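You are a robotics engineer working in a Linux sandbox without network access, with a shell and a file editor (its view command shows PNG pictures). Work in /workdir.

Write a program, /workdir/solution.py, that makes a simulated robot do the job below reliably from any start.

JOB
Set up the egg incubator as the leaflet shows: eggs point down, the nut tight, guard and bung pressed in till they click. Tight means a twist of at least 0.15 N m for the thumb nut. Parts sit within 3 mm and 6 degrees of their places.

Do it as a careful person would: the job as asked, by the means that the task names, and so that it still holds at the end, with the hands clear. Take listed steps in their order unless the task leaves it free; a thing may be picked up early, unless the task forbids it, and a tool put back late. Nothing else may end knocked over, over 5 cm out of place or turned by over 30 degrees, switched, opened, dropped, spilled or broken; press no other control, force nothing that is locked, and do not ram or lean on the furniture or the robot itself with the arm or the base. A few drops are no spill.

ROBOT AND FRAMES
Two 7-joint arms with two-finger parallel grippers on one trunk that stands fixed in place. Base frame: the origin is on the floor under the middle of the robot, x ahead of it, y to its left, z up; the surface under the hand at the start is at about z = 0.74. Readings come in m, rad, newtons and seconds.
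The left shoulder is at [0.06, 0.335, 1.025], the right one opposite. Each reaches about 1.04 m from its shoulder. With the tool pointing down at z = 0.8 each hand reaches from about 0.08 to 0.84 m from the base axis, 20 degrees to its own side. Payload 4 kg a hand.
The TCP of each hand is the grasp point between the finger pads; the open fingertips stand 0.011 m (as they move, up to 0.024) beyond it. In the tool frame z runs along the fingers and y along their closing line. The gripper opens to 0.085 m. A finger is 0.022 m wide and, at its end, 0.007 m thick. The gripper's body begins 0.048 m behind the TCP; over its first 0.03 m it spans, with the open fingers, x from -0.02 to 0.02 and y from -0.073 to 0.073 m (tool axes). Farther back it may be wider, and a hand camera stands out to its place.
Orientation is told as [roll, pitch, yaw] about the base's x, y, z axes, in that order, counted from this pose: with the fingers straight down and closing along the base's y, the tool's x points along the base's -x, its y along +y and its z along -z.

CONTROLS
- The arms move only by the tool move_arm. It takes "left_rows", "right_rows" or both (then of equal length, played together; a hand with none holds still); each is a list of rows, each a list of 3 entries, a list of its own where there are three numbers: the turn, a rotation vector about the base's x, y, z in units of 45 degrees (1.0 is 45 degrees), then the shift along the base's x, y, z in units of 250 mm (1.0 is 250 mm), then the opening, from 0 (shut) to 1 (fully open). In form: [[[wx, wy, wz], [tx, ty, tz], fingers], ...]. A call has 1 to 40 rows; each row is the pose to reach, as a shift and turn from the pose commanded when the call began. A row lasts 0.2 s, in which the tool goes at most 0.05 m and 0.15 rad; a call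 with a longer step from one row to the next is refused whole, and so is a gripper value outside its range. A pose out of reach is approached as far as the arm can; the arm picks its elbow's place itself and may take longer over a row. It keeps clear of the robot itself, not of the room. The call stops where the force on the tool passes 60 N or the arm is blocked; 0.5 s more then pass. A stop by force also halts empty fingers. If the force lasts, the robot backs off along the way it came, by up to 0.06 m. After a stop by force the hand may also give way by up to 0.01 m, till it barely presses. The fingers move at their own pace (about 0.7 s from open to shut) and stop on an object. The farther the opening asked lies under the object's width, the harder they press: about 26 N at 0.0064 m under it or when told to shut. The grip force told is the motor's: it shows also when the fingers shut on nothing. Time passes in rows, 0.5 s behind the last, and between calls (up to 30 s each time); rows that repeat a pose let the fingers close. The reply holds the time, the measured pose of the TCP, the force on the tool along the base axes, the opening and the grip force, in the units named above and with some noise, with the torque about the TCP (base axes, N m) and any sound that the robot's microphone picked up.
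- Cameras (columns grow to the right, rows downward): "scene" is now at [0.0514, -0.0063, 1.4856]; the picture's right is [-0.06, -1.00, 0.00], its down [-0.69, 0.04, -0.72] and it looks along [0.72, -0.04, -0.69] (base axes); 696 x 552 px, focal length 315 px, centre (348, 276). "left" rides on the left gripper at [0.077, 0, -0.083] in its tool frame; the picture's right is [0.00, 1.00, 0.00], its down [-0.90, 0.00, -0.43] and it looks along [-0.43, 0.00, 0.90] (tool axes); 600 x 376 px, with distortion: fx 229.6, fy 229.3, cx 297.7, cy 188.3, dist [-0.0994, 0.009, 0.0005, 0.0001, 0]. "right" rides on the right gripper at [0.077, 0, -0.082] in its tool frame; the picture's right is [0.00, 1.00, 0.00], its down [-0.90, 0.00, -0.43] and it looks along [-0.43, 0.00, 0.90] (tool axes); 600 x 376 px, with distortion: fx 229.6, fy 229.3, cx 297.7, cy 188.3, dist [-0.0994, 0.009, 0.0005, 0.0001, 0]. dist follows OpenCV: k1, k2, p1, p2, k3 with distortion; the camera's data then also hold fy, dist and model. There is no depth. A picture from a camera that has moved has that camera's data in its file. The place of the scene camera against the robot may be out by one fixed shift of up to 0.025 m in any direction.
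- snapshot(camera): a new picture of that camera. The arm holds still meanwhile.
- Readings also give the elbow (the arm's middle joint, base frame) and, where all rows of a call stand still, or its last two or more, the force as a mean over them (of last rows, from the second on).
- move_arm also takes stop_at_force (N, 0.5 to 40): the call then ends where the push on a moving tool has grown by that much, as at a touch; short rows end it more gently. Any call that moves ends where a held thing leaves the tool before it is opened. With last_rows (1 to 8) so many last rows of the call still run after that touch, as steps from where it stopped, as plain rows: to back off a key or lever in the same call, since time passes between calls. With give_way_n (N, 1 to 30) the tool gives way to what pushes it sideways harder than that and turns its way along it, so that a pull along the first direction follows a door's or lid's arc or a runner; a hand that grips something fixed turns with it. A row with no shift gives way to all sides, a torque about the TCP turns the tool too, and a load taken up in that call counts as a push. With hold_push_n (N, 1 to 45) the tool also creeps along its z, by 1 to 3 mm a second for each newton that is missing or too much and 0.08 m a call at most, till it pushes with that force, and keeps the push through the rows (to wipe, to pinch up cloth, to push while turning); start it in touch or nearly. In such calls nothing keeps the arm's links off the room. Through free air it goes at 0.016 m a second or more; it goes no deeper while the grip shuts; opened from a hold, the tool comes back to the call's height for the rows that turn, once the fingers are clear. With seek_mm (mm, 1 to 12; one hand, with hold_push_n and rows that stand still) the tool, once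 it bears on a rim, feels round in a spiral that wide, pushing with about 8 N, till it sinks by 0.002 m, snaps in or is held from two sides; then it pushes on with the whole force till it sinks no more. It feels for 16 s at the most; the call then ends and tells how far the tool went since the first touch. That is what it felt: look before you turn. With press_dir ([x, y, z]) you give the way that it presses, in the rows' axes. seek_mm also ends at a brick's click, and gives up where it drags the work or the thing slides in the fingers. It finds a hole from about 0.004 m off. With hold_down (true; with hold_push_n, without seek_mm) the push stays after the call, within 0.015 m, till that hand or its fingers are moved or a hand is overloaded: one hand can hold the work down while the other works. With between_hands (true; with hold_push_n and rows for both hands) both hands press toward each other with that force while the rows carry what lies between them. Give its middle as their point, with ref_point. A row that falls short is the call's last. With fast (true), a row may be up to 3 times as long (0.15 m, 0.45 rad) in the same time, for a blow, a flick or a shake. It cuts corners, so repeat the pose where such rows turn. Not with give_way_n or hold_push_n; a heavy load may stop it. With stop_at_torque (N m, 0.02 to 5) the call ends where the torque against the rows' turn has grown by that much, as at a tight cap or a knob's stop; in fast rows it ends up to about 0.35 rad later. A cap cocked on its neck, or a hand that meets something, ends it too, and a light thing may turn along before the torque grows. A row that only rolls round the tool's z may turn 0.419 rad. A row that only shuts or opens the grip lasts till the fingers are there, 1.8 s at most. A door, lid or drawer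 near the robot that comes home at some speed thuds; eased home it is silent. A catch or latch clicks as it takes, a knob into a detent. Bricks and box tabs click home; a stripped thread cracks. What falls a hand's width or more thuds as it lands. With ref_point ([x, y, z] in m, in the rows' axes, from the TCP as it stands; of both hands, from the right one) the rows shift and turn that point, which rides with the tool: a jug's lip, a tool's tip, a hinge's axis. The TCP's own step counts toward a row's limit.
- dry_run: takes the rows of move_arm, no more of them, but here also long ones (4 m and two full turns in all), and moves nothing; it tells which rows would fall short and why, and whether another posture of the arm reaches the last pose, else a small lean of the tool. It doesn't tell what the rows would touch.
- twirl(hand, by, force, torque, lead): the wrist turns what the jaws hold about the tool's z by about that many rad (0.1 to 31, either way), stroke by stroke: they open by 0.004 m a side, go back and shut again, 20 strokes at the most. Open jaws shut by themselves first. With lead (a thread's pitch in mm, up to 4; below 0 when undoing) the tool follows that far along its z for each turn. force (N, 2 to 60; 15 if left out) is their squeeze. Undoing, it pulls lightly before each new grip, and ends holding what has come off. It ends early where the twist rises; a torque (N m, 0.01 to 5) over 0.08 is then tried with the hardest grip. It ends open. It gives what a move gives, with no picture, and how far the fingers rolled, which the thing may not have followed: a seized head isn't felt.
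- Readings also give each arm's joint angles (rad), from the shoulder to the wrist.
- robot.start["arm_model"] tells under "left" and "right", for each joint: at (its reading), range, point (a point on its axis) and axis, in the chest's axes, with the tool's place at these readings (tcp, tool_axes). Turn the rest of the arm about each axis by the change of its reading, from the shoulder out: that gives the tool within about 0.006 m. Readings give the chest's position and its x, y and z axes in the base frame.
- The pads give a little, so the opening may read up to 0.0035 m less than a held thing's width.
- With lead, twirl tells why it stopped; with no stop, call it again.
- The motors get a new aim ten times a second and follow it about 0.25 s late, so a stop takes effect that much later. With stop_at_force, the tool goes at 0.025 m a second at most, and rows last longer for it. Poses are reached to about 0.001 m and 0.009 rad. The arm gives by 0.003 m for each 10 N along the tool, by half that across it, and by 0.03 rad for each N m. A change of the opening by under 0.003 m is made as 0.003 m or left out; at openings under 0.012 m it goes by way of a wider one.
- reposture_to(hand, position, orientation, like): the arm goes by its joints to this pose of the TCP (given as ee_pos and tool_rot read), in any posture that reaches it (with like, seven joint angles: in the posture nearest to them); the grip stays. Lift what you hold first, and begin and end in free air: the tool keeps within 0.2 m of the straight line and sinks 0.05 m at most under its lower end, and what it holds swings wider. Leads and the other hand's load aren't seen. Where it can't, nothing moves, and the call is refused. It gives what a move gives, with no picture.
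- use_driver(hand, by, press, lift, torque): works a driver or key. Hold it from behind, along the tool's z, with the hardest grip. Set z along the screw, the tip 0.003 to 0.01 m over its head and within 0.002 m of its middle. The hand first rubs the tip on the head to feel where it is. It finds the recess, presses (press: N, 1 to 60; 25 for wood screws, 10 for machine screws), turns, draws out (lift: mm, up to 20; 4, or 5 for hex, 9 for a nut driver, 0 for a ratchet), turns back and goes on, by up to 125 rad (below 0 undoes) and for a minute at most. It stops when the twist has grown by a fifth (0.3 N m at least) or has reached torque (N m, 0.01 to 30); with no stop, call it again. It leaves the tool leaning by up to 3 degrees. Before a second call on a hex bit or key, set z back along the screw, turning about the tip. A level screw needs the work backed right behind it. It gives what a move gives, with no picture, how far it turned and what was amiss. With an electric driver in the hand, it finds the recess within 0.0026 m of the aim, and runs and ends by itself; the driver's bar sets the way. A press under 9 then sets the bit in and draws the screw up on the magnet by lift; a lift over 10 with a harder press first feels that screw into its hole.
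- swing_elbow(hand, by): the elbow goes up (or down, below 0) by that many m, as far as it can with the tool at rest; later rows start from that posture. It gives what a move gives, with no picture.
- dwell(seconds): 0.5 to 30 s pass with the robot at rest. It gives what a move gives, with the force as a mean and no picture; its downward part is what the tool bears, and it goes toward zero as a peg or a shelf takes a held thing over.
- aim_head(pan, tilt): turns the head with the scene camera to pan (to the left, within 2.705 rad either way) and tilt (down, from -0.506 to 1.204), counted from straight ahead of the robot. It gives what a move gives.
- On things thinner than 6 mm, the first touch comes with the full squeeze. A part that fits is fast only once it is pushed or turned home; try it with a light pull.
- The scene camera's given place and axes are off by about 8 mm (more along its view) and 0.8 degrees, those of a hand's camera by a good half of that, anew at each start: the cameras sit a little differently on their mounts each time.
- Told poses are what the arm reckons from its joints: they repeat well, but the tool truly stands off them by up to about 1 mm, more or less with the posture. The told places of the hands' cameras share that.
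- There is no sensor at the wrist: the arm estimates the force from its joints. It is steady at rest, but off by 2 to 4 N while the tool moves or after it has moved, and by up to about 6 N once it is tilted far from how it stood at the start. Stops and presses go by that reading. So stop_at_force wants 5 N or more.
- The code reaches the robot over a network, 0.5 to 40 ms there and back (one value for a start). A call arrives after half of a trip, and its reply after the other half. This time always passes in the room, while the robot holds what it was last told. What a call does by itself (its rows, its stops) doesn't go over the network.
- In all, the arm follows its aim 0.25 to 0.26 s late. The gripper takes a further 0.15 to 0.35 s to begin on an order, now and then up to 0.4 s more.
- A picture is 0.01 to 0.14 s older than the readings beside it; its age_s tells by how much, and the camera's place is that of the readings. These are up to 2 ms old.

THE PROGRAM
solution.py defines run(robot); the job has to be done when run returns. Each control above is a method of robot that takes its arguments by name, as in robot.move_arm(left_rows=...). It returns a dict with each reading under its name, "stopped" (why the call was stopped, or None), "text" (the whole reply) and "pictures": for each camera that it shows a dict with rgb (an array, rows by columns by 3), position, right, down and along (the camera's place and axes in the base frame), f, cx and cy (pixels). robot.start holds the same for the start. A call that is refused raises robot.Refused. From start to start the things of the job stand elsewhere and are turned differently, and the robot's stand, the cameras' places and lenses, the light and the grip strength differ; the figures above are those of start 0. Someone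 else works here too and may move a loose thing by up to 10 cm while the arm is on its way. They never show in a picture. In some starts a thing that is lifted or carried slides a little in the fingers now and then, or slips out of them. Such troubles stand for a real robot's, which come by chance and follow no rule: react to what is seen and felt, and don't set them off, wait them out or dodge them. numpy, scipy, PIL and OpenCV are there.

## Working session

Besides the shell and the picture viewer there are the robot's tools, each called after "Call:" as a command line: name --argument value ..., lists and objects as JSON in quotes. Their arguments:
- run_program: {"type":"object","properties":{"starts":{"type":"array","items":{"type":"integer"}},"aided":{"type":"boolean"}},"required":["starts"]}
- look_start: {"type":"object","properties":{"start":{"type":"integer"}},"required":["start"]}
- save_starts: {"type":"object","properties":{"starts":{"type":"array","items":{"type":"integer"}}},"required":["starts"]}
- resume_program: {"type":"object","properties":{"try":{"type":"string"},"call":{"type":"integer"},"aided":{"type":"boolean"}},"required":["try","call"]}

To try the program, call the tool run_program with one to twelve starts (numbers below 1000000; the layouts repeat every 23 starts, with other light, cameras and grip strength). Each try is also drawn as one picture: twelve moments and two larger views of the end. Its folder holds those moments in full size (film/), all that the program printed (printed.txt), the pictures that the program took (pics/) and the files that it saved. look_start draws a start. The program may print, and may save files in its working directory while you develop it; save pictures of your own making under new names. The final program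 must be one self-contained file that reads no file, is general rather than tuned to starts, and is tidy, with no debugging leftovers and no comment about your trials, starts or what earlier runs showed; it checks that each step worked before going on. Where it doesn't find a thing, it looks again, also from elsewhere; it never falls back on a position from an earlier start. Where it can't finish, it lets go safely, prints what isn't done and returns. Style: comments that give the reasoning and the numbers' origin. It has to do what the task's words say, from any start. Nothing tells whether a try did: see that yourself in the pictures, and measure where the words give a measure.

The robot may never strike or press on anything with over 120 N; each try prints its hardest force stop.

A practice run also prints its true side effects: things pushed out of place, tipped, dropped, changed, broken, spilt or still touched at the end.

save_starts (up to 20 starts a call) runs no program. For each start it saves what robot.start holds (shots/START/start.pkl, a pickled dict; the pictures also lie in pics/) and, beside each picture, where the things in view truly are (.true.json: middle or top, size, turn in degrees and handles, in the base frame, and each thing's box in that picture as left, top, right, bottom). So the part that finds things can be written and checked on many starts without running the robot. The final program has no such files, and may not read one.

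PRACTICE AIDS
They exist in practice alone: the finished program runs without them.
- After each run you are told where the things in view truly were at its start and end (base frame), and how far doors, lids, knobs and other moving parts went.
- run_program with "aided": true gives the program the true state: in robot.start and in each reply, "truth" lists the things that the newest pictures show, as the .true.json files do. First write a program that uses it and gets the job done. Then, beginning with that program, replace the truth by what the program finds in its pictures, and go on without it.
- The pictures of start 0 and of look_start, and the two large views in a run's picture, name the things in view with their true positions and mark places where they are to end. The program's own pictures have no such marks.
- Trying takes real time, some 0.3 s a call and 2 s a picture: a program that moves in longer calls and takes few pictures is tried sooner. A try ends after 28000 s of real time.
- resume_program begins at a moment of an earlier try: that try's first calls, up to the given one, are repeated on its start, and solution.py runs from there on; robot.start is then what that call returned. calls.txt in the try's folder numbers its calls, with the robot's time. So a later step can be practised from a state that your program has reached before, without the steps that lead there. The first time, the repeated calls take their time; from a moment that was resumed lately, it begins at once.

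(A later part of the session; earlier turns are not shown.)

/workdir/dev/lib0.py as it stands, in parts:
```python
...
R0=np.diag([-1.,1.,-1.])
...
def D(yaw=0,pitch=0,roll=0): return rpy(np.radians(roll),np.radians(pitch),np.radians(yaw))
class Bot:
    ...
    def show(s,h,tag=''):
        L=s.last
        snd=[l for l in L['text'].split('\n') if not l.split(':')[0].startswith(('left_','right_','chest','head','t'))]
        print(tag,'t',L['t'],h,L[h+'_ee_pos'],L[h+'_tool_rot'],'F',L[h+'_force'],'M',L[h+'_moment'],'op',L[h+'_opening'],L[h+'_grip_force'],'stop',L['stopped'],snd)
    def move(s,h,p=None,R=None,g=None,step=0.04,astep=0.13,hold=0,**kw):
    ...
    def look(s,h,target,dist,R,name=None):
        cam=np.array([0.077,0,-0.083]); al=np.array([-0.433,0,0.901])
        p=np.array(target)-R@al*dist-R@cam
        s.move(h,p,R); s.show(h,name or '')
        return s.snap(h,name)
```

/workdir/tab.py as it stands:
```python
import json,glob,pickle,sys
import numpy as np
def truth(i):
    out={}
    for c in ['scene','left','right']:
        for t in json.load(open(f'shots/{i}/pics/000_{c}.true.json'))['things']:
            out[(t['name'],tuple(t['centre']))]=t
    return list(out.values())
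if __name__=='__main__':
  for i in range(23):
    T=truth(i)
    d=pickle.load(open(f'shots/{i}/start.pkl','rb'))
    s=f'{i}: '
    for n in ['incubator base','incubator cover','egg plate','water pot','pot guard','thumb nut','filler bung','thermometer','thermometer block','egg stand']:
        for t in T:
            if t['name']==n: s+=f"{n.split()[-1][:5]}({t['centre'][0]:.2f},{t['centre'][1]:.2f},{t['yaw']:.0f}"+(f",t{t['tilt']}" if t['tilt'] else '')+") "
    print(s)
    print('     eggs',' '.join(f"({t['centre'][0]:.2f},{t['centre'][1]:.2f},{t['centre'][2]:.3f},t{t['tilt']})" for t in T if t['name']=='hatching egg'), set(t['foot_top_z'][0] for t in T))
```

View /workdir/runs/003_start0/film.png

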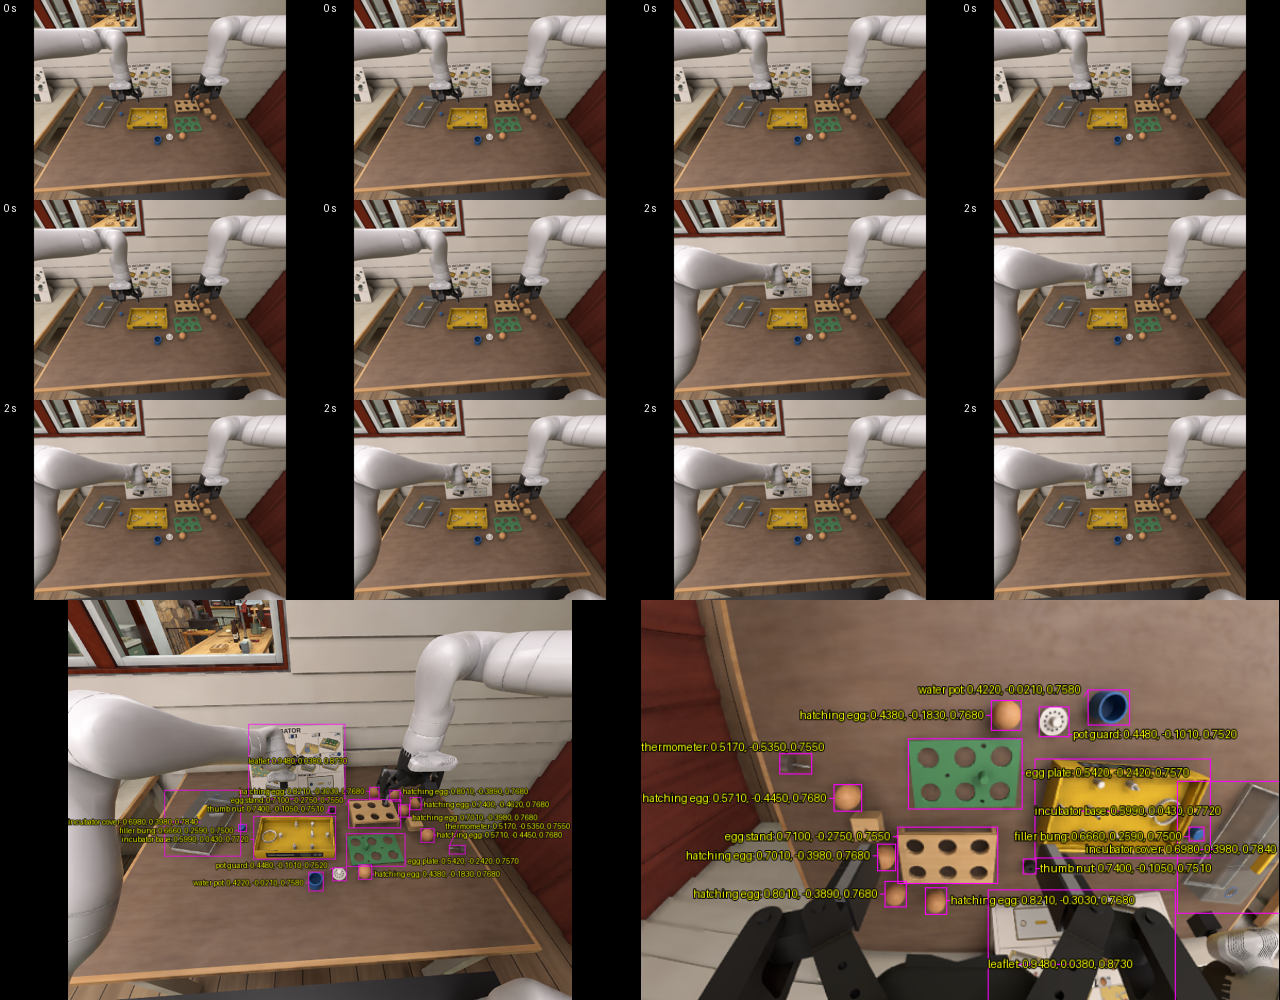

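Call:
run_program --starts '[0]' --aided true

```text
start 0: the program ran to its end; ended at 13 s after 15 calls; force stops 0; side effects: none; picture: runs/004_start0/film.png
truly, at the start (base frame, m): incubator base middle [0.599, 0.043, 0.772], turned -93.0 degrees; water pot middle [0.422, -0.021, 0.758], turned 25.0 degrees; egg plate middle [0.542, -0.242, 0.757], turned -89.0 degrees; hatching egg middle [0.701, -0.398, 0.768], turned -89.0 degrees; hatching egg middle [0.821, -0.303, 0.768], turned 86.0 degrees; hatching egg middle [0.801, -0.389, 0.768], turned 161.0 degrees; hatching egg middle [0.74, -0.462, 0.768], turned -101.0 degrees; hatching egg middle [0.438, -0.183, 0.768], turned -172.0 degrees; hatching egg middle [0.571, -0.445, 0.768], turned 156.0 degrees; incubator cover middle [0.698, 0.398, 0.784], turned 168.0 degrees; thermometer middle [0.517, -0.535, 0.755], turned -11.0 degrees; pot guard middle [0.448, -0.101, 0.752], turned 0.0 degrees; thumb nut middle [0.74, -0.105, 0.751], turned -82.0 degrees; filler bung middle [0.666, 0.259, 0.75], turned -178.0 degrees; egg stand middle [0.71, -0.275, 0.755], turned -90.0 degrees; thermometer block middle [0.64, -0.425, 0.755], turned -90.0 degrees
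truly, at the end (base frame, m): incubator base middle [0.599, 0.043, 0.772], turned -93.0 degrees; water pot middle [0.422, -0.021, 0.758], turned 25.0 degrees; egg plate middle [0.542, -0.242, 0.757], turned -89.0 degrees; hatching egg middle [0.701, -0.398, 0.768], turned -89.0 degrees; hatching egg middle [0.821, -0.303, 0.768], turned 86.0 degrees; hatching egg middle [0.801, -0.389, 0.768], turned 161.0 degrees; hatching egg middle [0.74, -0.462, 0.768], turned -101.0 degrees; hatching egg middle [0.438, -0.183, 0.768], turned -172.0 degrees; hatching egg middle [0.571, -0.445, 0.768], turned 156.0 degrees; incubator cover middle [0.698, 0.398, 0.784], turned 168.0 degrees; thermometer middle [0.517, -0.535, 0.755], turned -11.0 degrees; pot guard middle [0.448, -0.101, 0.752], turned 0.0 degrees; thumb nut middle [0.74, -0.105, 0.751], turned -82.0 degrees; filler bung middle [0.666, 0.259, 0.75], turned -178.0 degrees; leaflet middle [0.948, 0.038, 0.873], turned -87.0 degrees; egg stand middle [0.71, -0.275, 0.755], turned -90.0 degrees
.065, 0.504, 1.833]
left_elbow: [0.3521, 0.1911, 1.294]
right_ee_pos: [0.4813, -0.2531, 1.0547]
right_tool_rot: [0.0, -0.002, 0.0]
right_force: [0.1, 0.3, -0.1]
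right_moment: [-0.08, 0.03, 0.06]
right_opening: 0.0852
right_grip_force: 0.0
right_joint angles: [-0.506, 0.487, -1.087, 1.463, 0.431, 1.447, 2.557]
right_elbow: [0.2229, -0.431, 1.3991]
left joints allow a turn about the tool's z of: [1.222, -6.283]
chest position: [-0.0001, -0.0001, 1.0247]
chest axes: [[1.0, -0.0001, 0.0], [0.0001, 1.0, 0.0], [0.0, 0.0, 1.0]]
head pan, tilt: [-0.059, 0.768]
dict_keys(['stopped', 'text', 't', 'left_ee_pos', 'left_tool_rot', 'left_force', 'left_moment', 'left_opening', 'left_grip_force', 'left_joint angles', 'left_elbow', 'right_ee_pos', 'right_tool_rot', 'right_force', 'right_moment', 'right_opening', 'right_grip_force', 'right_joint angles', 'right_elbow', "left joints allow a turn about the tool's z of", 'chest position', 'chest axes', 'head pan, tilt', 'truth', 'pictures']) dict_keys([])
leaf1 t 3.6 left [0.9123, 0.1297, 0.98] [-0.007, -0.784, 0.003] F [-1.1, 1.7, -0.4] M [-0.36, 0.06, -0.09] op 0.0852 0.1 stop None ["left joints allow a turn about the tool's z of: [0.698, -6.109]"]
leaf2 t 5.5 left [0.9128, 0.0411, 0.9817] [0.005, -0.787, -0.004] F [-1.4, 2.4, 0.0] M [-0.51, -0.19, -0.05] op 0.0852 0.1 stop None ["left joints allow a turn about the tool's z of: [0.524, -5.76]"]
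leaf3 t 6.9 left [0.9116, -0.0042, 0.9806] [0.002, -0.792, -0.004] F [-2.5, 2.2, 0.6] M [-0.25, -0.22, -0.18] op 0.0852 0.0 stop None ['left hand out of reach, approached as far as the arm can: row 2 (row 2: joint 4 at its end (1 is at the shoulder); short by 0.016 m and 0.0 rad)', "left joints allow a turn about the tool's z of: [0.349, -5.585]"]
leaf4 t 9.5 left [0.9097, -0.0293, 0.9359] [0.0, -0.794, -0.003] F [-0.1, 1.5, -0.3] M [-0.29, 0.02, -0.03] op 0.0852 0.0 stop None ['left hand out of reach, approached as far as the arm can: row 2 (row 2: joint 4 at its end (1 is at the shoulder); short by 0.011 m and 0.0 rad)', "left joints allow a turn about the tool's z of: [0.524, -5.585]"]
leaf5 t 11.6 left [0.9121, 0.0395, 0.8974] [-0.007, -0.784, 0.005] F [-2.0, 1.8, -0.3] M [-0.42, -0.11, 0.04] op 0.0852 0.2 stop None ["left joints allow a turn about the tool's z of: [0.698, -5.934]"]
leaf6 t 12.9 left [0.9127, 0.1304, 0.9019] [0.007, -0.787, -0.005] F [-1.2, 2.0, 0.3] M [-0.5, -0.05, -0.05] op 0.0852 0.1 stop None ["left joints allow a turn about the tool's z of: [0.873, -6.283]"]
```

```bash
cd /workdir; d=$(ls -d runs/* | tail -1); python3 -c "
import cv2,numpy as np
d='$d'
ims=[cv2.resize(cv2.imread(f'{d}/leaf{i}.png')[::-1,::-1],None,fx=1.7,fy=1.7,interpolation=cv2.INTER_CUBIC) for i in range(7)]
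cv2.imwrite('pics/m1.png',np.vstack([np.hstack(ims[i:i+2]) for i in (1,3,5)]))
cv2.imwrite('pics/z.png',cv2.resize(ims[0],None,fx=1.5,fy=1.5))
"
```

```text
(no output)
```

View /workdir/pics/m1.png

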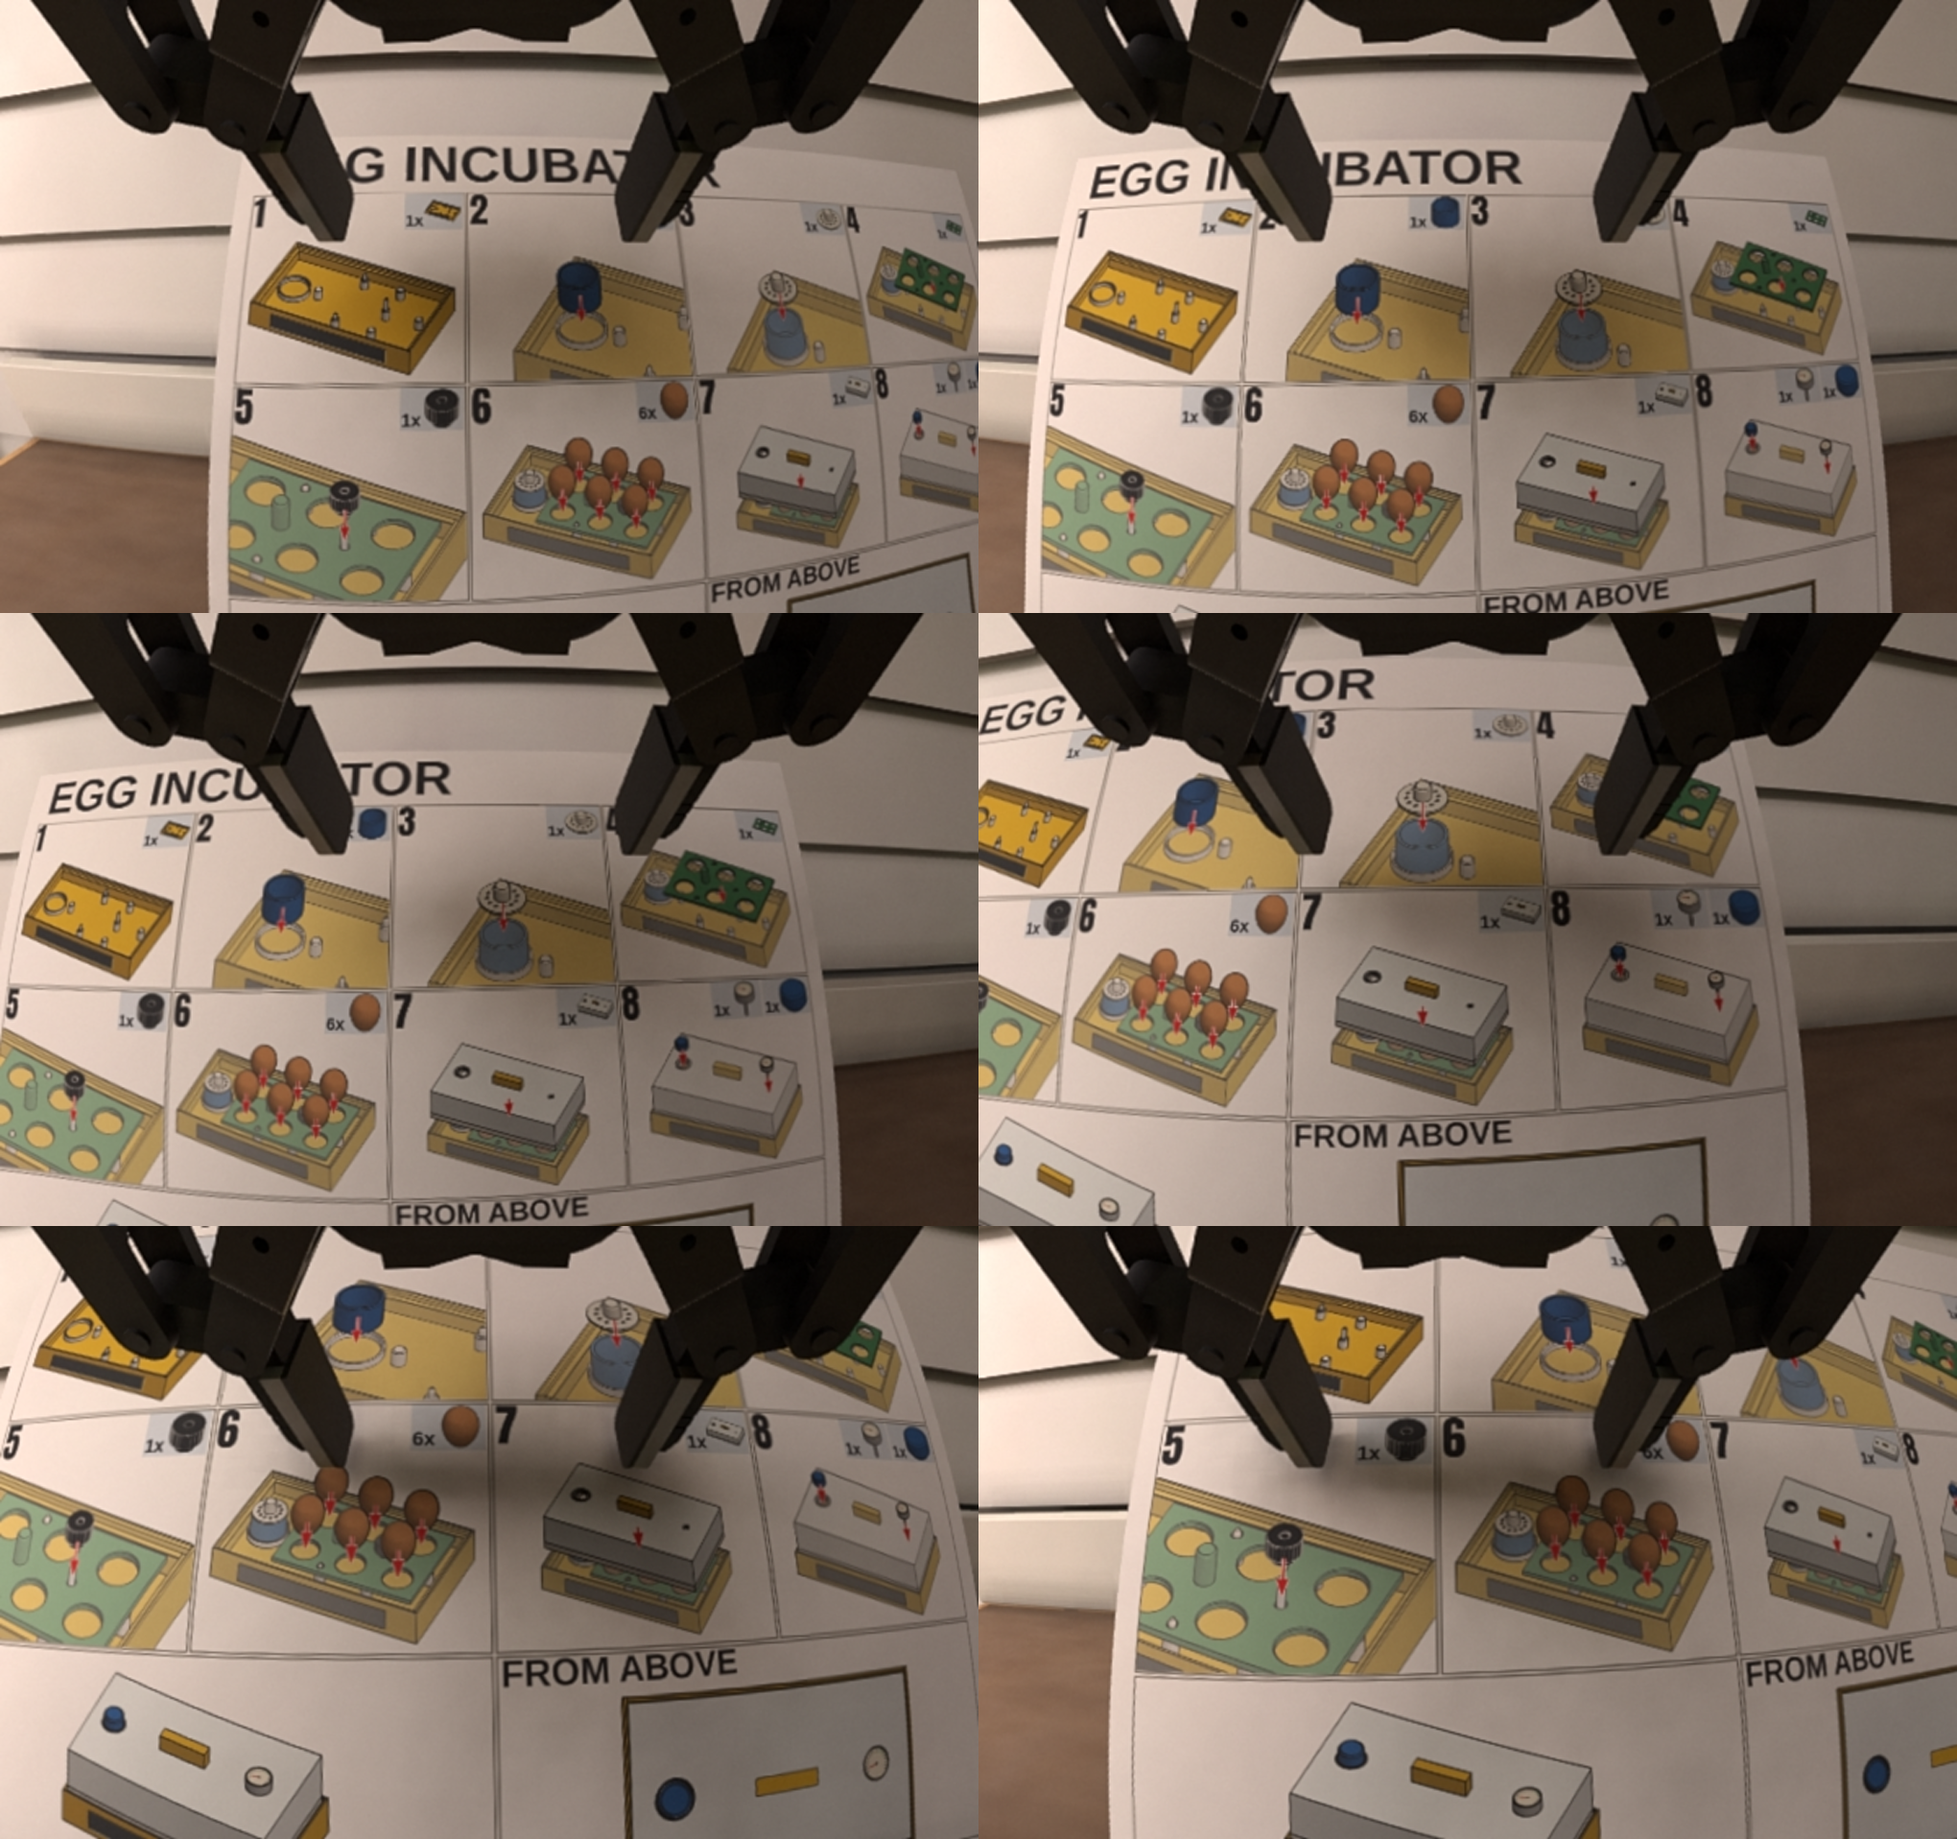

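```bash
cd /workdir
cat dev/lib0.py > solution.py; cat >> solution.py <<'E'
def run(robot):
    b=Bot(robot)
    b.move('left',[0.45,0.35,1.05],D(0))
    k=0
    # base
    for yaw,dist,pit in [(0,0.25,0),(45,0.22,0),(90,0.2,10),(135,0.22,0),(0,0.19,20),(-45,0.22,0),(-90,0.22,0),(0,0.24,-30)]:
        b.look('right',[0.599,0.043,0.76],dist,D(yaw,pit),f'base{k}'); k+=1
    b.look('right',[0.60,-0.03,0.76],0.17,D(0,-10),f'base{k}'); k+=1
    b.look('right',[0.60,0.11,0.76],0.17,D(30,-10),f'base{k}'); k+=1
    k=0
    for yaw,dist,pit in [(0,0.18,20),(60,0.17,0),(120,0.17,0),(-60,0.17,0),(0,0.2,-30)]:
        b.look('right',[0.542,-0.242,0.745],dist,D(yaw,pit),f'plate{k}'); k+=1
    k=0
    for yaw,dist,pit in [(0,0.16,10),(60,0.15,0),(-60,0.15,0),(0,0.17,-30),(0,0.2,-45)]:
        b.look('right',[0.435,-0.08,0.765],dist,D(yaw,pit),f'pot{k}'); k+=1
    b.move('right',[0.45,-0.4,0.95],D(0))
    k=0
    for yaw,dist,pit in [(0,0.15,10),(60,0.15,0),(-60,0.15,0),(0,0.16,-35),(-80,0.16,-35)]:
        b.look('right',[0.517,-0.535,0.755],dist,D(yaw,pit),f'therm{k}'); k+=1
    b.move('right',[0.5,-0.45,0.9],D(0))
    b.look('right',[0.6,-0.435,0.77],0.17,D(-30,-35),f'egg0')
    b.look('right',[0.6,-0.435,0.77],0.17,D(0,0),f'egg1')
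    b.look('right',[0.71,-0.3,0.77],0.2,D(0,0),f'egg2')
    b.look('right',[0.74,-0.105,0.76],0.15,D(0,0),f'nut0')
    b.look('right',[0.74,-0.105,0.76],0.14,D(-50,-10),f'nut1')
    b.move('right',[0.5,-0.35,1.0],D(0))
    k=0
    for yaw,dist,pit in [(0,0.25,0),(60,0.22,0),(90,0.2,10),(-60,0.22,0),(0,0.24,-30),(80,0.24,-30)]:
        b.look('left',[0.698,0.398,0.80],dist,D(yaw,pit),f'cover{k}'); k+=1
    b.move('left',[0.6,0.25,0.95],D(0))
    b.look('left',[0.666,0.259,0.755],0.17,D(0,0),f'bung0')
    b.look('left',[0.666,0.259,0.755],0.2,D(0,-30),f'bung1')
E
python3 - <<'E'
s=open('/workdir/solution.py').read().replace("s.move(h,p,R); s.show(h,name or '')","s.move(h,p,R,hold=2)")
open('/workdir/solution.py','w').write(s)
E
```

```text
(no output)
```

Call:
run_program --starts '[0]' --aided true

```text
start 0: the program ran to its end; ended at 109 s after 81 calls; force stops 0; side effects: none; picture: runs/005_start0/film.png
truly, at the start (base frame, m): incubator base middle [0.599, 0.043, 0.772], turned -93.0 degrees; water pot middle [0.422, -0.021, 0.758], turned 25.0 degrees; egg plate middle [0.542, -0.242, 0.757], turned -89.0 degrees; hatching egg middle [0.701, -0.398, 0.768], turned -89.0 degrees; hatching egg middle [0.821, -0.303, 0.768], turned 86.0 degrees; hatching egg middle [0.801, -0.389, 0.768], turned 161.0 degrees; hatching egg middle [0.74, -0.462, 0.768], turned -101.0 degrees; hatching egg middle [0.438, -0.183, 0.768], turned -172.0 degrees; hatching egg middle [0.571, -0.445, 0.768], turned 156.0 degrees; incubator cover middle [0.698, 0.398, 0.784], turned 168.0 degrees; thermometer middle [0.517, -0.535, 0.755], turned -11.0 degrees; pot guard middle [0.448, -0.101, 0.752], turned 0.0 degrees; thumb nut middle [0.74,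 -0.105, 0.751], turned -82.0 degrees; filler bung middle [0.666, 0.259, 0.75], turned -178.0 degrees; egg stand middle [0.71, -0.275, 0.755], turned -90.0 degrees; thermometer block middle [0.64, -0.425, 0.755], turned -90.0 degrees
truly, at the end (base frame, m): incubator base middle [0.599, 0.043, 0.772], turned -93.0 degrees; water pot middle [0.422, -0.021, 0.758], turned 25.0 degrees; egg plate middle [0.542, -0.242, 0.757], turned -89.0 degrees; hatching egg middle [0.701, -0.398, 0.768], turned -89.0 degrees; hatching egg middle [0.821, -0.303, 0.768], turned 86.0 degrees; hatching egg middle [0.801, -0.389, 0.768], turned 161.0 degrees; hatching egg middle [0.74, -0.462, 0.768], turned -101.0 degrees; hatching egg middle [0.438, -0.183, 0.768], turned -172.0 degrees; hatching egg middle [0.571, -0.445, 0.768], turned 156.0 degrees; incubator cover middle [0.698, 0.398, 0.784], turned 168.0 degrees; thermometer middle [0.517, -0.535, 0.755], turned -11.0 degrees; pot guard middle [0.448, -0.101, 0.752], turned 0.0 degrees; thumb nut middle [0.74, -0.105, 0.751], turned -82.0 degrees; filler bung middle [0.666, 0.259, 0.75], turned -178.0 degrees; thermometer block middle [0.64, -0.425, 0.755], turned -90.0 degrees; egg stand middle [0.71, -0.275, 0.755], turned -90.0 degrees
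```

```bash
cd /workdir; cat > dev/mont.py <<'E'
import sys,cv2,numpy as np
def mont(files,cols,out='/workdir/pics/m1.png',crop=None,scale=1.0,label=True):
    ims=[]
    for f in files:
        im=cv2.imread(f) if isinstance(f,str) else f
        if crop: im=im[crop[1]:crop[3],crop[0]:crop[2]]
        im=cv2.resize(im,None,fx=scale,fy=scale,interpolation=cv2.INTER_CUBIC if scale>1 else cv2.INTER_AREA)
        if label and isinstance(f,str): cv2.putText(im,f.split('/')[-1][:-4],(3,14),0,0.5,(255,255,0),1)
        ims.append(im)
    H=max(i.shape[0] for i in ims);W=max(i.shape[1] for i in ims)
    ims=[cv2.copyMakeBorder(i,0,H-i.shape[0],0,W-i.shape[1],0) for i in ims]
    while len(ims)%cols: ims.append(ims[0]*0)
    cv2.imwrite(out,np.vstack([np.hstack(ims[i:i+cols]) for i in range(0,len(ims),cols)]))
if __name__=='__main__':
    mont(sys.argv[4:],int(sys.argv[1]),scale=float(sys.argv[2]),crop=None if sys.argv[3]=='-' else [int(x) for x in sys.argv[3].split(',')])
E
d=$(ls -d runs/* | tail -1); python3 dev/mont.py 2 1.8 90,60,510,330 $d/base4.png $d/base7.png $d/base8.png $d/base9.png
```

```text
(no output)
```

View /workdir/pics/m1.png

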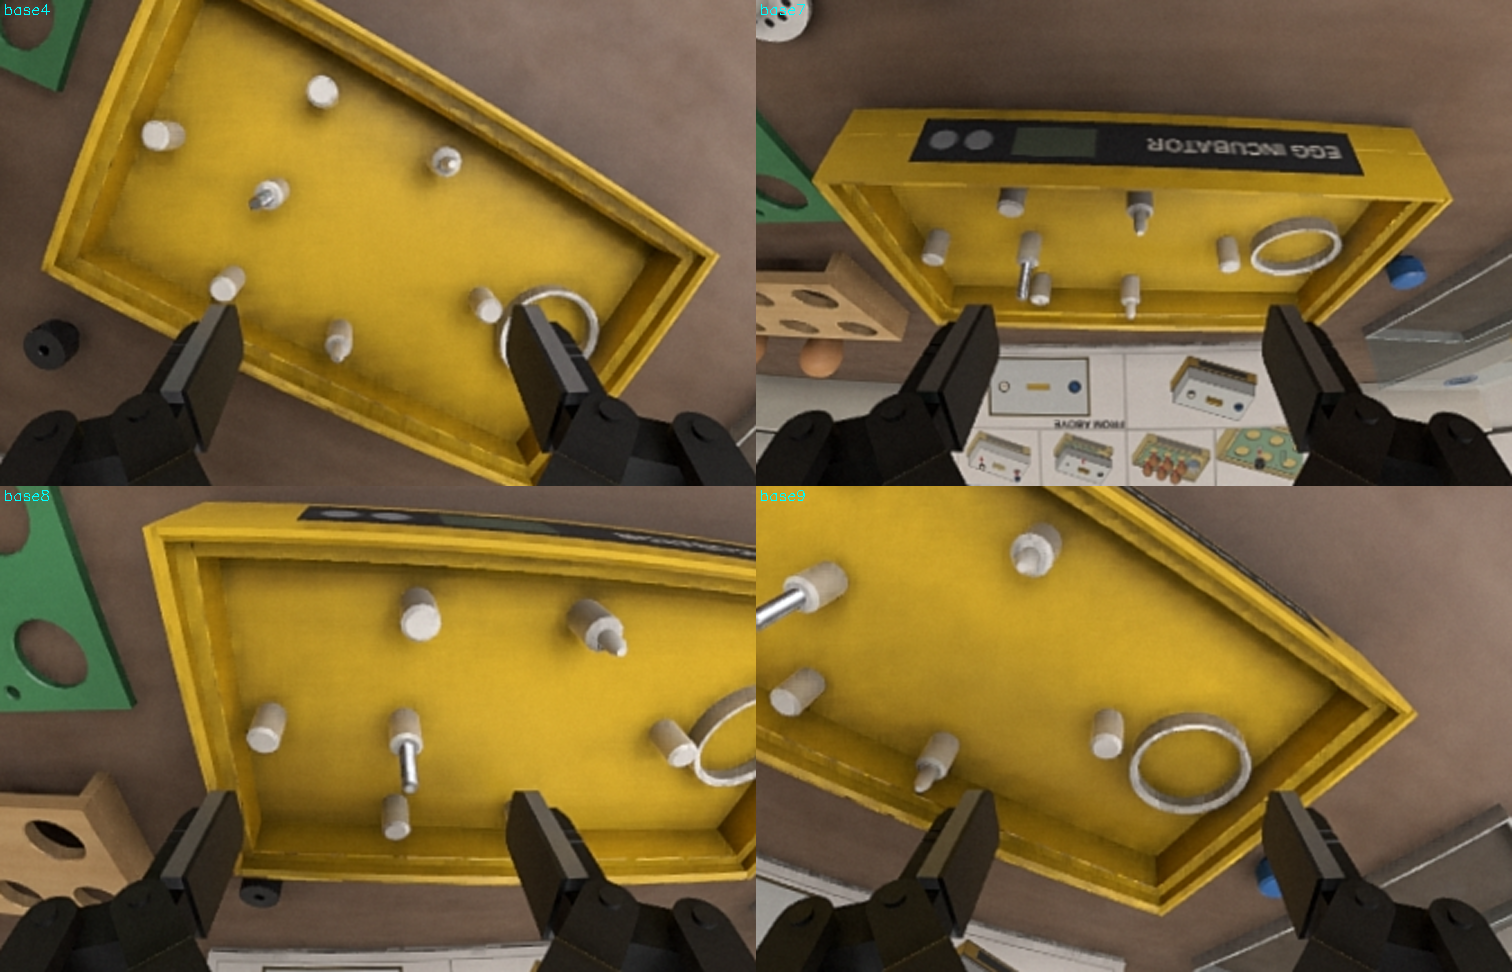

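```bash
cd /workdir; d=runs/005_start0; python3 dev/mont.py 3 2 160,90,440,290 $d/plate1.png $d/plate4.png $d/pot0.png $d/pot3.png $d/pot4.png $d/therm0.png $d/therm1.png $d/therm3.png $d/therm4.png $d/egg0.png $d/nut1.png $d/bung1.png;  python3 -c "
import sys; sys.path.insert(0,'dev'); from mont import mont
mont(['$d/cover%d.png'%i for i in (0,1,2,5)],2,out='pics/m2.png',scale=1.25)"
```

```text
(no output)
```

View /workdir/pics/m1.png

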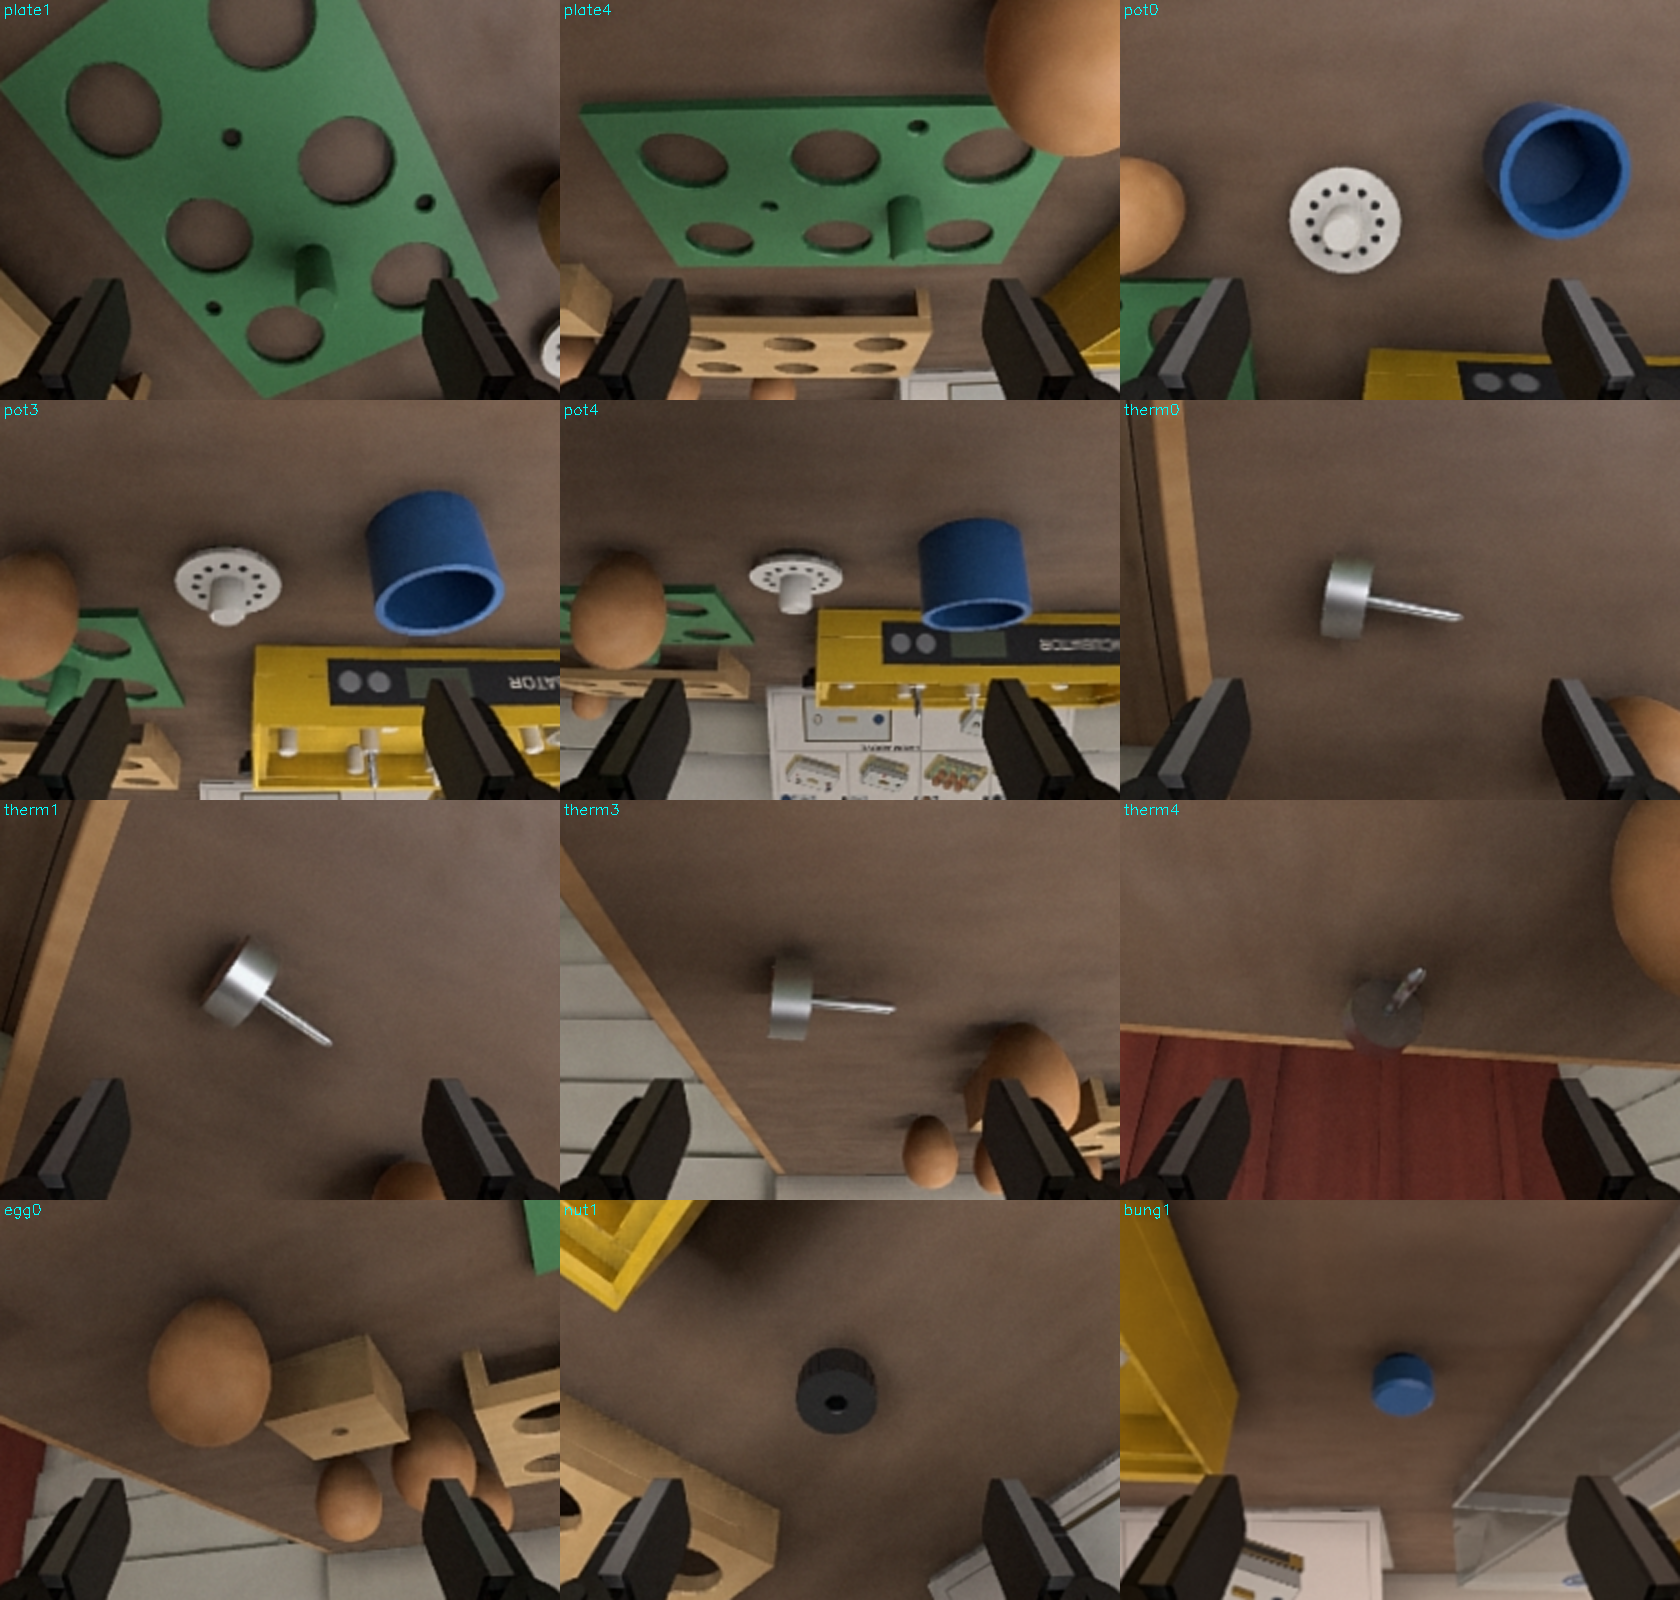

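View /workdir/pics/m2.png

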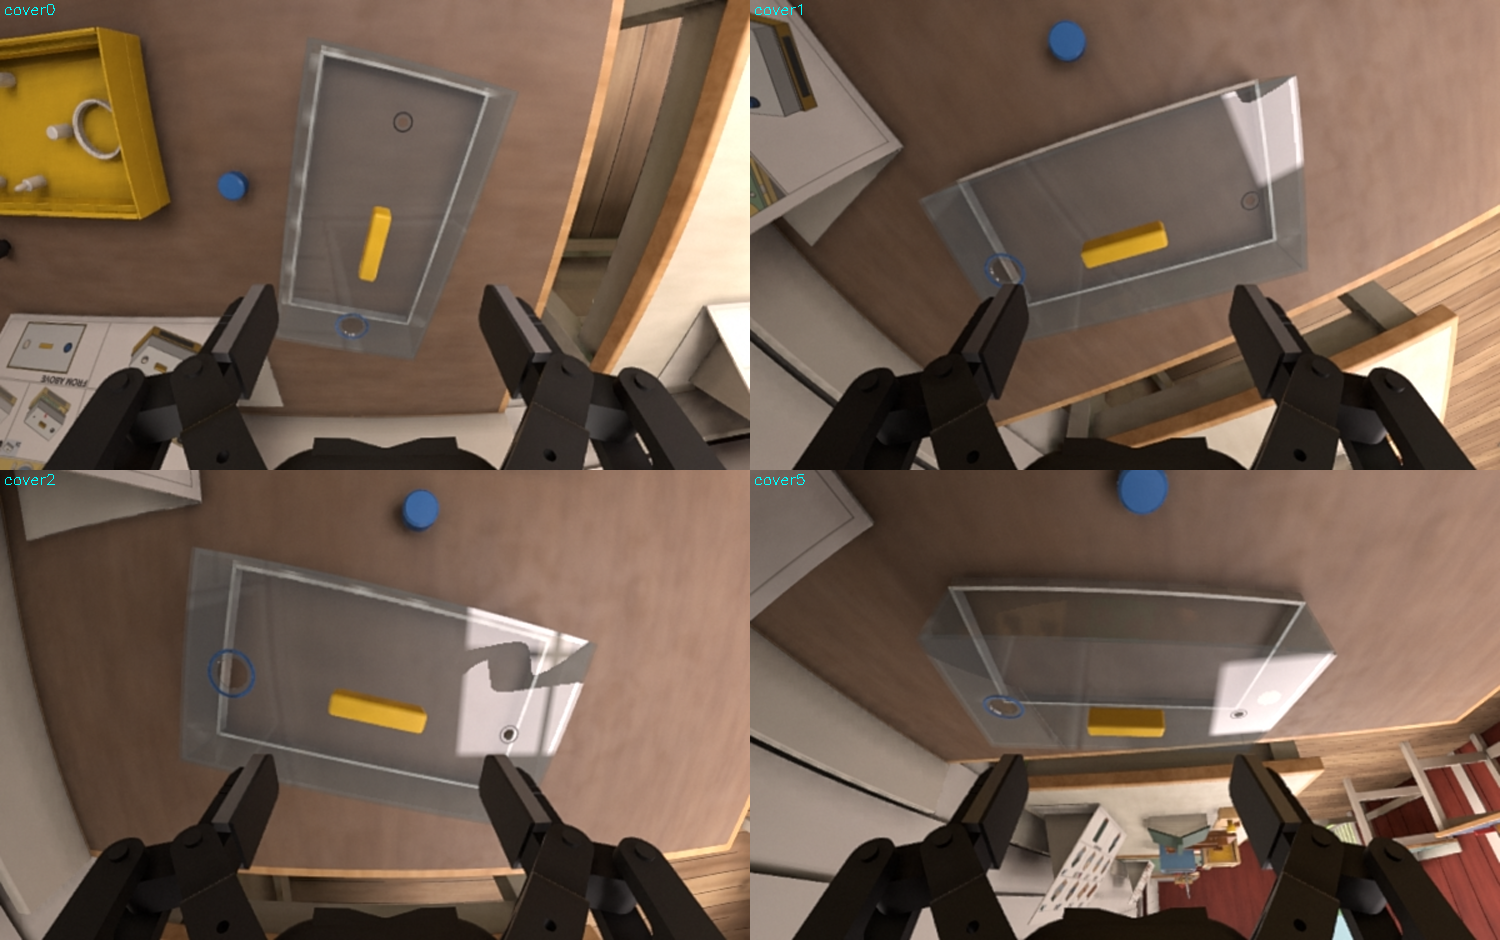

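```bash
cd /workdir; cat > dev/eng0.py <<'E'
import numpy as np, cv2, pickle
from scipy.spatial.transform import Rotation as Rot
from scipy.ndimage import map_coordinates
class View:
    def __init__(s,pic,cal=None):
        s.rgb=pic['rgb']; s.img=s.rgb.astype(np.float32)
        R=np.array([pic['right'],pic['down'],pic['along']]).T
        u,_,vt=np.linalg.svd(R); s.R0=u@vt; s.c0=np.array(pic['position'],float)
        s.f=np.array([pic['f'],pic.get('fy',pic['f'])]); s.pp=np.array([pic['cx'],pic['cy']]); s.dist=np.array(pic.get('dist',[0]*5),float)
        s.set(np.zeros(6) if cal is None else cal)
    def set(s,cal):
        s.R=s.R0@Rot.from_rotvec(cal[3:6]).as_matrix(); s.c=s.c0+s.R0@cal[:3]
        s.df=cal[6] if len(cal)>6 else 0; s.dpp=cal[7:9] if len(cal)>7 else 0; s.dk=cal[9] if len(cal)>9 else 0
    def project(s,P):
        Q=(P-s.c)@s.R; x=Q[...,0]/Q[...,2]; y=Q[...,1]/Q[...,2]
        k1,k2,p1,p2,k3=s.dist; k1=k1+s.dk; r2=x*x+y*y; g=1+r2*(k1+r2*(k2+r2*k3))
        return np.stack([x*g+2*p1*x*y+p2*(r2+2*x*x),y*g+p1*(r2+2*y*y)+2*p2*x*y],-1)*s.f*(1+s.df)+s.pp+s.dpp
    def ray(s,uv):
        K=np.array([[s.f[0],0,s.pp[0]],[0,s.f[1],s.pp[1]],[0,0,1]])
        n=cv2.undistortPointsIter(np.array(uv,float).reshape(-1,1,2),K,s.dist,None,None,(3,50,1e-9))[:,0]
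        return np.c_[n,np.ones(len(n))]@s.R.T
    def on(s,uv,z):
        d=s.ray(uv); return s.c+d*((z-s.c[2])/d[:,2])[:,None]
    def ortho(s,z,cx,cy,yaw,w,h,res):
        a,b=np.meshgrid((np.arange(int(w/res))+.5)*res-w/2,h/2-(np.arange(int(h/res))+.5)*res)
        c,n=np.cos(yaw),np.sin(yaw)
        uv=s.project(np.stack([cx+c*a-n*b,cy+n*a+c*b,a*0+z],-1)).astype(np.float32)
        return cv2.remap(s.rgb,uv[...,0],uv[...,1],cv2.INTER_CUBIC)
def load(f,cal=None):
    d=pickle.load(open(f,'rb')); v=View(d['pic'],cal); v.read=d['read']; v.truth=d.get('truth'); return v
E
python3 - <<'E'
import sys; sys.path.insert(0,'/workdir/dev')
from eng0 import *; from mont import mont
d='/workdir/runs/005_start0/'
for n in ['base%d'%i for i in range(10)]:
    v=load(d+n+'.pkl'); print(n,v.read['right_ee_pos'],v.read['right_tool_rot'],v.read['right_joint angles'],[l for l in v.read['text'].split('\n') if 'reach' in l])
ims=[]
def grid(im,w,h,res):
    im=im[:,:,::-1].copy()
    for x in np.arange(-0.14,0.141,0.02):
        u=int((x+w/2)/res); cv2.line(im,(u,0),(u,12),(255,255,255),1); cv2.putText(im,'%d'%round(x*1000),(u-10,24),0,0.35,(255,255,255),1)
    for y in np.arange(-0.08,0.081,0.02):
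        u=int((h/2-y)/res); cv2.line(im,(0,u),(12,u),(255,255,255),1); cv2.putText(im,'%d'%round(y*1000),(14,u+4),0,0.35,(255,255,255),1)
    return im
ims.append(grid(load(d+'plate0.pkl').ortho(0.744,0.542,-0.242,np.radians(-89),0.3,0.18,0.0004),0.3,0.18,0.0004))
ims.append(grid(load(d+'base4.pkl').ortho(0.765,0.599,0.043,np.radians(-93),0.3,0.18,0.0004),0.3,0.18,0.0004))
ims.append(grid(load(d+'base0.pkl').ortho(0.765,0.599,0.043,np.radians(-93),0.3,0.18,0.0004),0.3,0.18,0.0004))
ims.append(grid(load(d+'cover2.pkl').ortho(0.81,0.698,0.398,np.radians(168),0.3,0.18,0.0004),0.3,0.18,0.0004))
mont(ims,2)
E
```

```text
base0 [0.5671, 0.0432, 0.9017] [0.001, -0.002, 0.0] [0.346, 1.007, -0.806, 0.927, 0.665, 1.421, 2.173] []
base1 [0.5864, 0.0298, 0.875] [-0.002, 0.002, 0.785] [0.286, 1.096, -0.942, 0.913, 0.813, 1.44, 2.939] []
base2 [0.5907, 0.0358, 0.8703] [-0.016, 0.052, 1.019] [0.298, 1.401, -1.726, 0.792, 1.569, 1.854, 3.058] ['right hand out of reach, approached as far as the arm can: row 3 (row 3: joint 7 at its end (1 is at the shoulder); short by 0.004 m and 0.105 rad)']
base3 [0.5904, 0.0351, 0.8699] [-0.016, 0.054, 1.019] [0.297, 1.401, -1.724, 0.798, 1.567, 1.854, 3.056] ['right hand out of reach, approached as far as the arm can: row 1 (row 1: joint 7 at its end (1 is at the shoulder); short by 0.002 m and 0.122 rad)']
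base4 [0.6081, 0.0379, 0.8553] [0.033, 0.208, 0.466] [0.56, 1.405, -1.571, 0.051, 1.496, 1.937, 2.976] ['right hand out of reach, approached as far as the arm can: row 6 (row 6: joint 4 at its end (1 is at the shoulder); short by 0.006 m and 0.122 rad)']
base5 [0.5865, 0.0557, 0.8756] [0.0, -0.004, -0.782] [0.295, 1.278, -1.407, 0.817, 1.25, 1.656, 1.257] []
base6 [0.599, 0.0617, 0.8757] [-0.002, 0.005, -1.571] [0.328, 1.276, -1.361, 0.728, 1.216, 1.651, 0.531] []
base7 [0.5086, 0.0424, 0.8618] [0.004, -0.525, -0.002] [0.236, 1.124, -1.316, 1.696, 1.655, 1.44, 1.222] []
base8 [0.5913, -0.0297, 0.829] [0.002, -0.175, 0.002] [0.014, 1.288, -1.431, 1.339, 1.433, 1.461, 1.806] []
base9 [0.5925, 0.1061, 0.8299] [-0.002, -0.175, 0.524] [0.295, 1.354, -1.452, 0.988, 1.447, 1.466, 2.388] []
```

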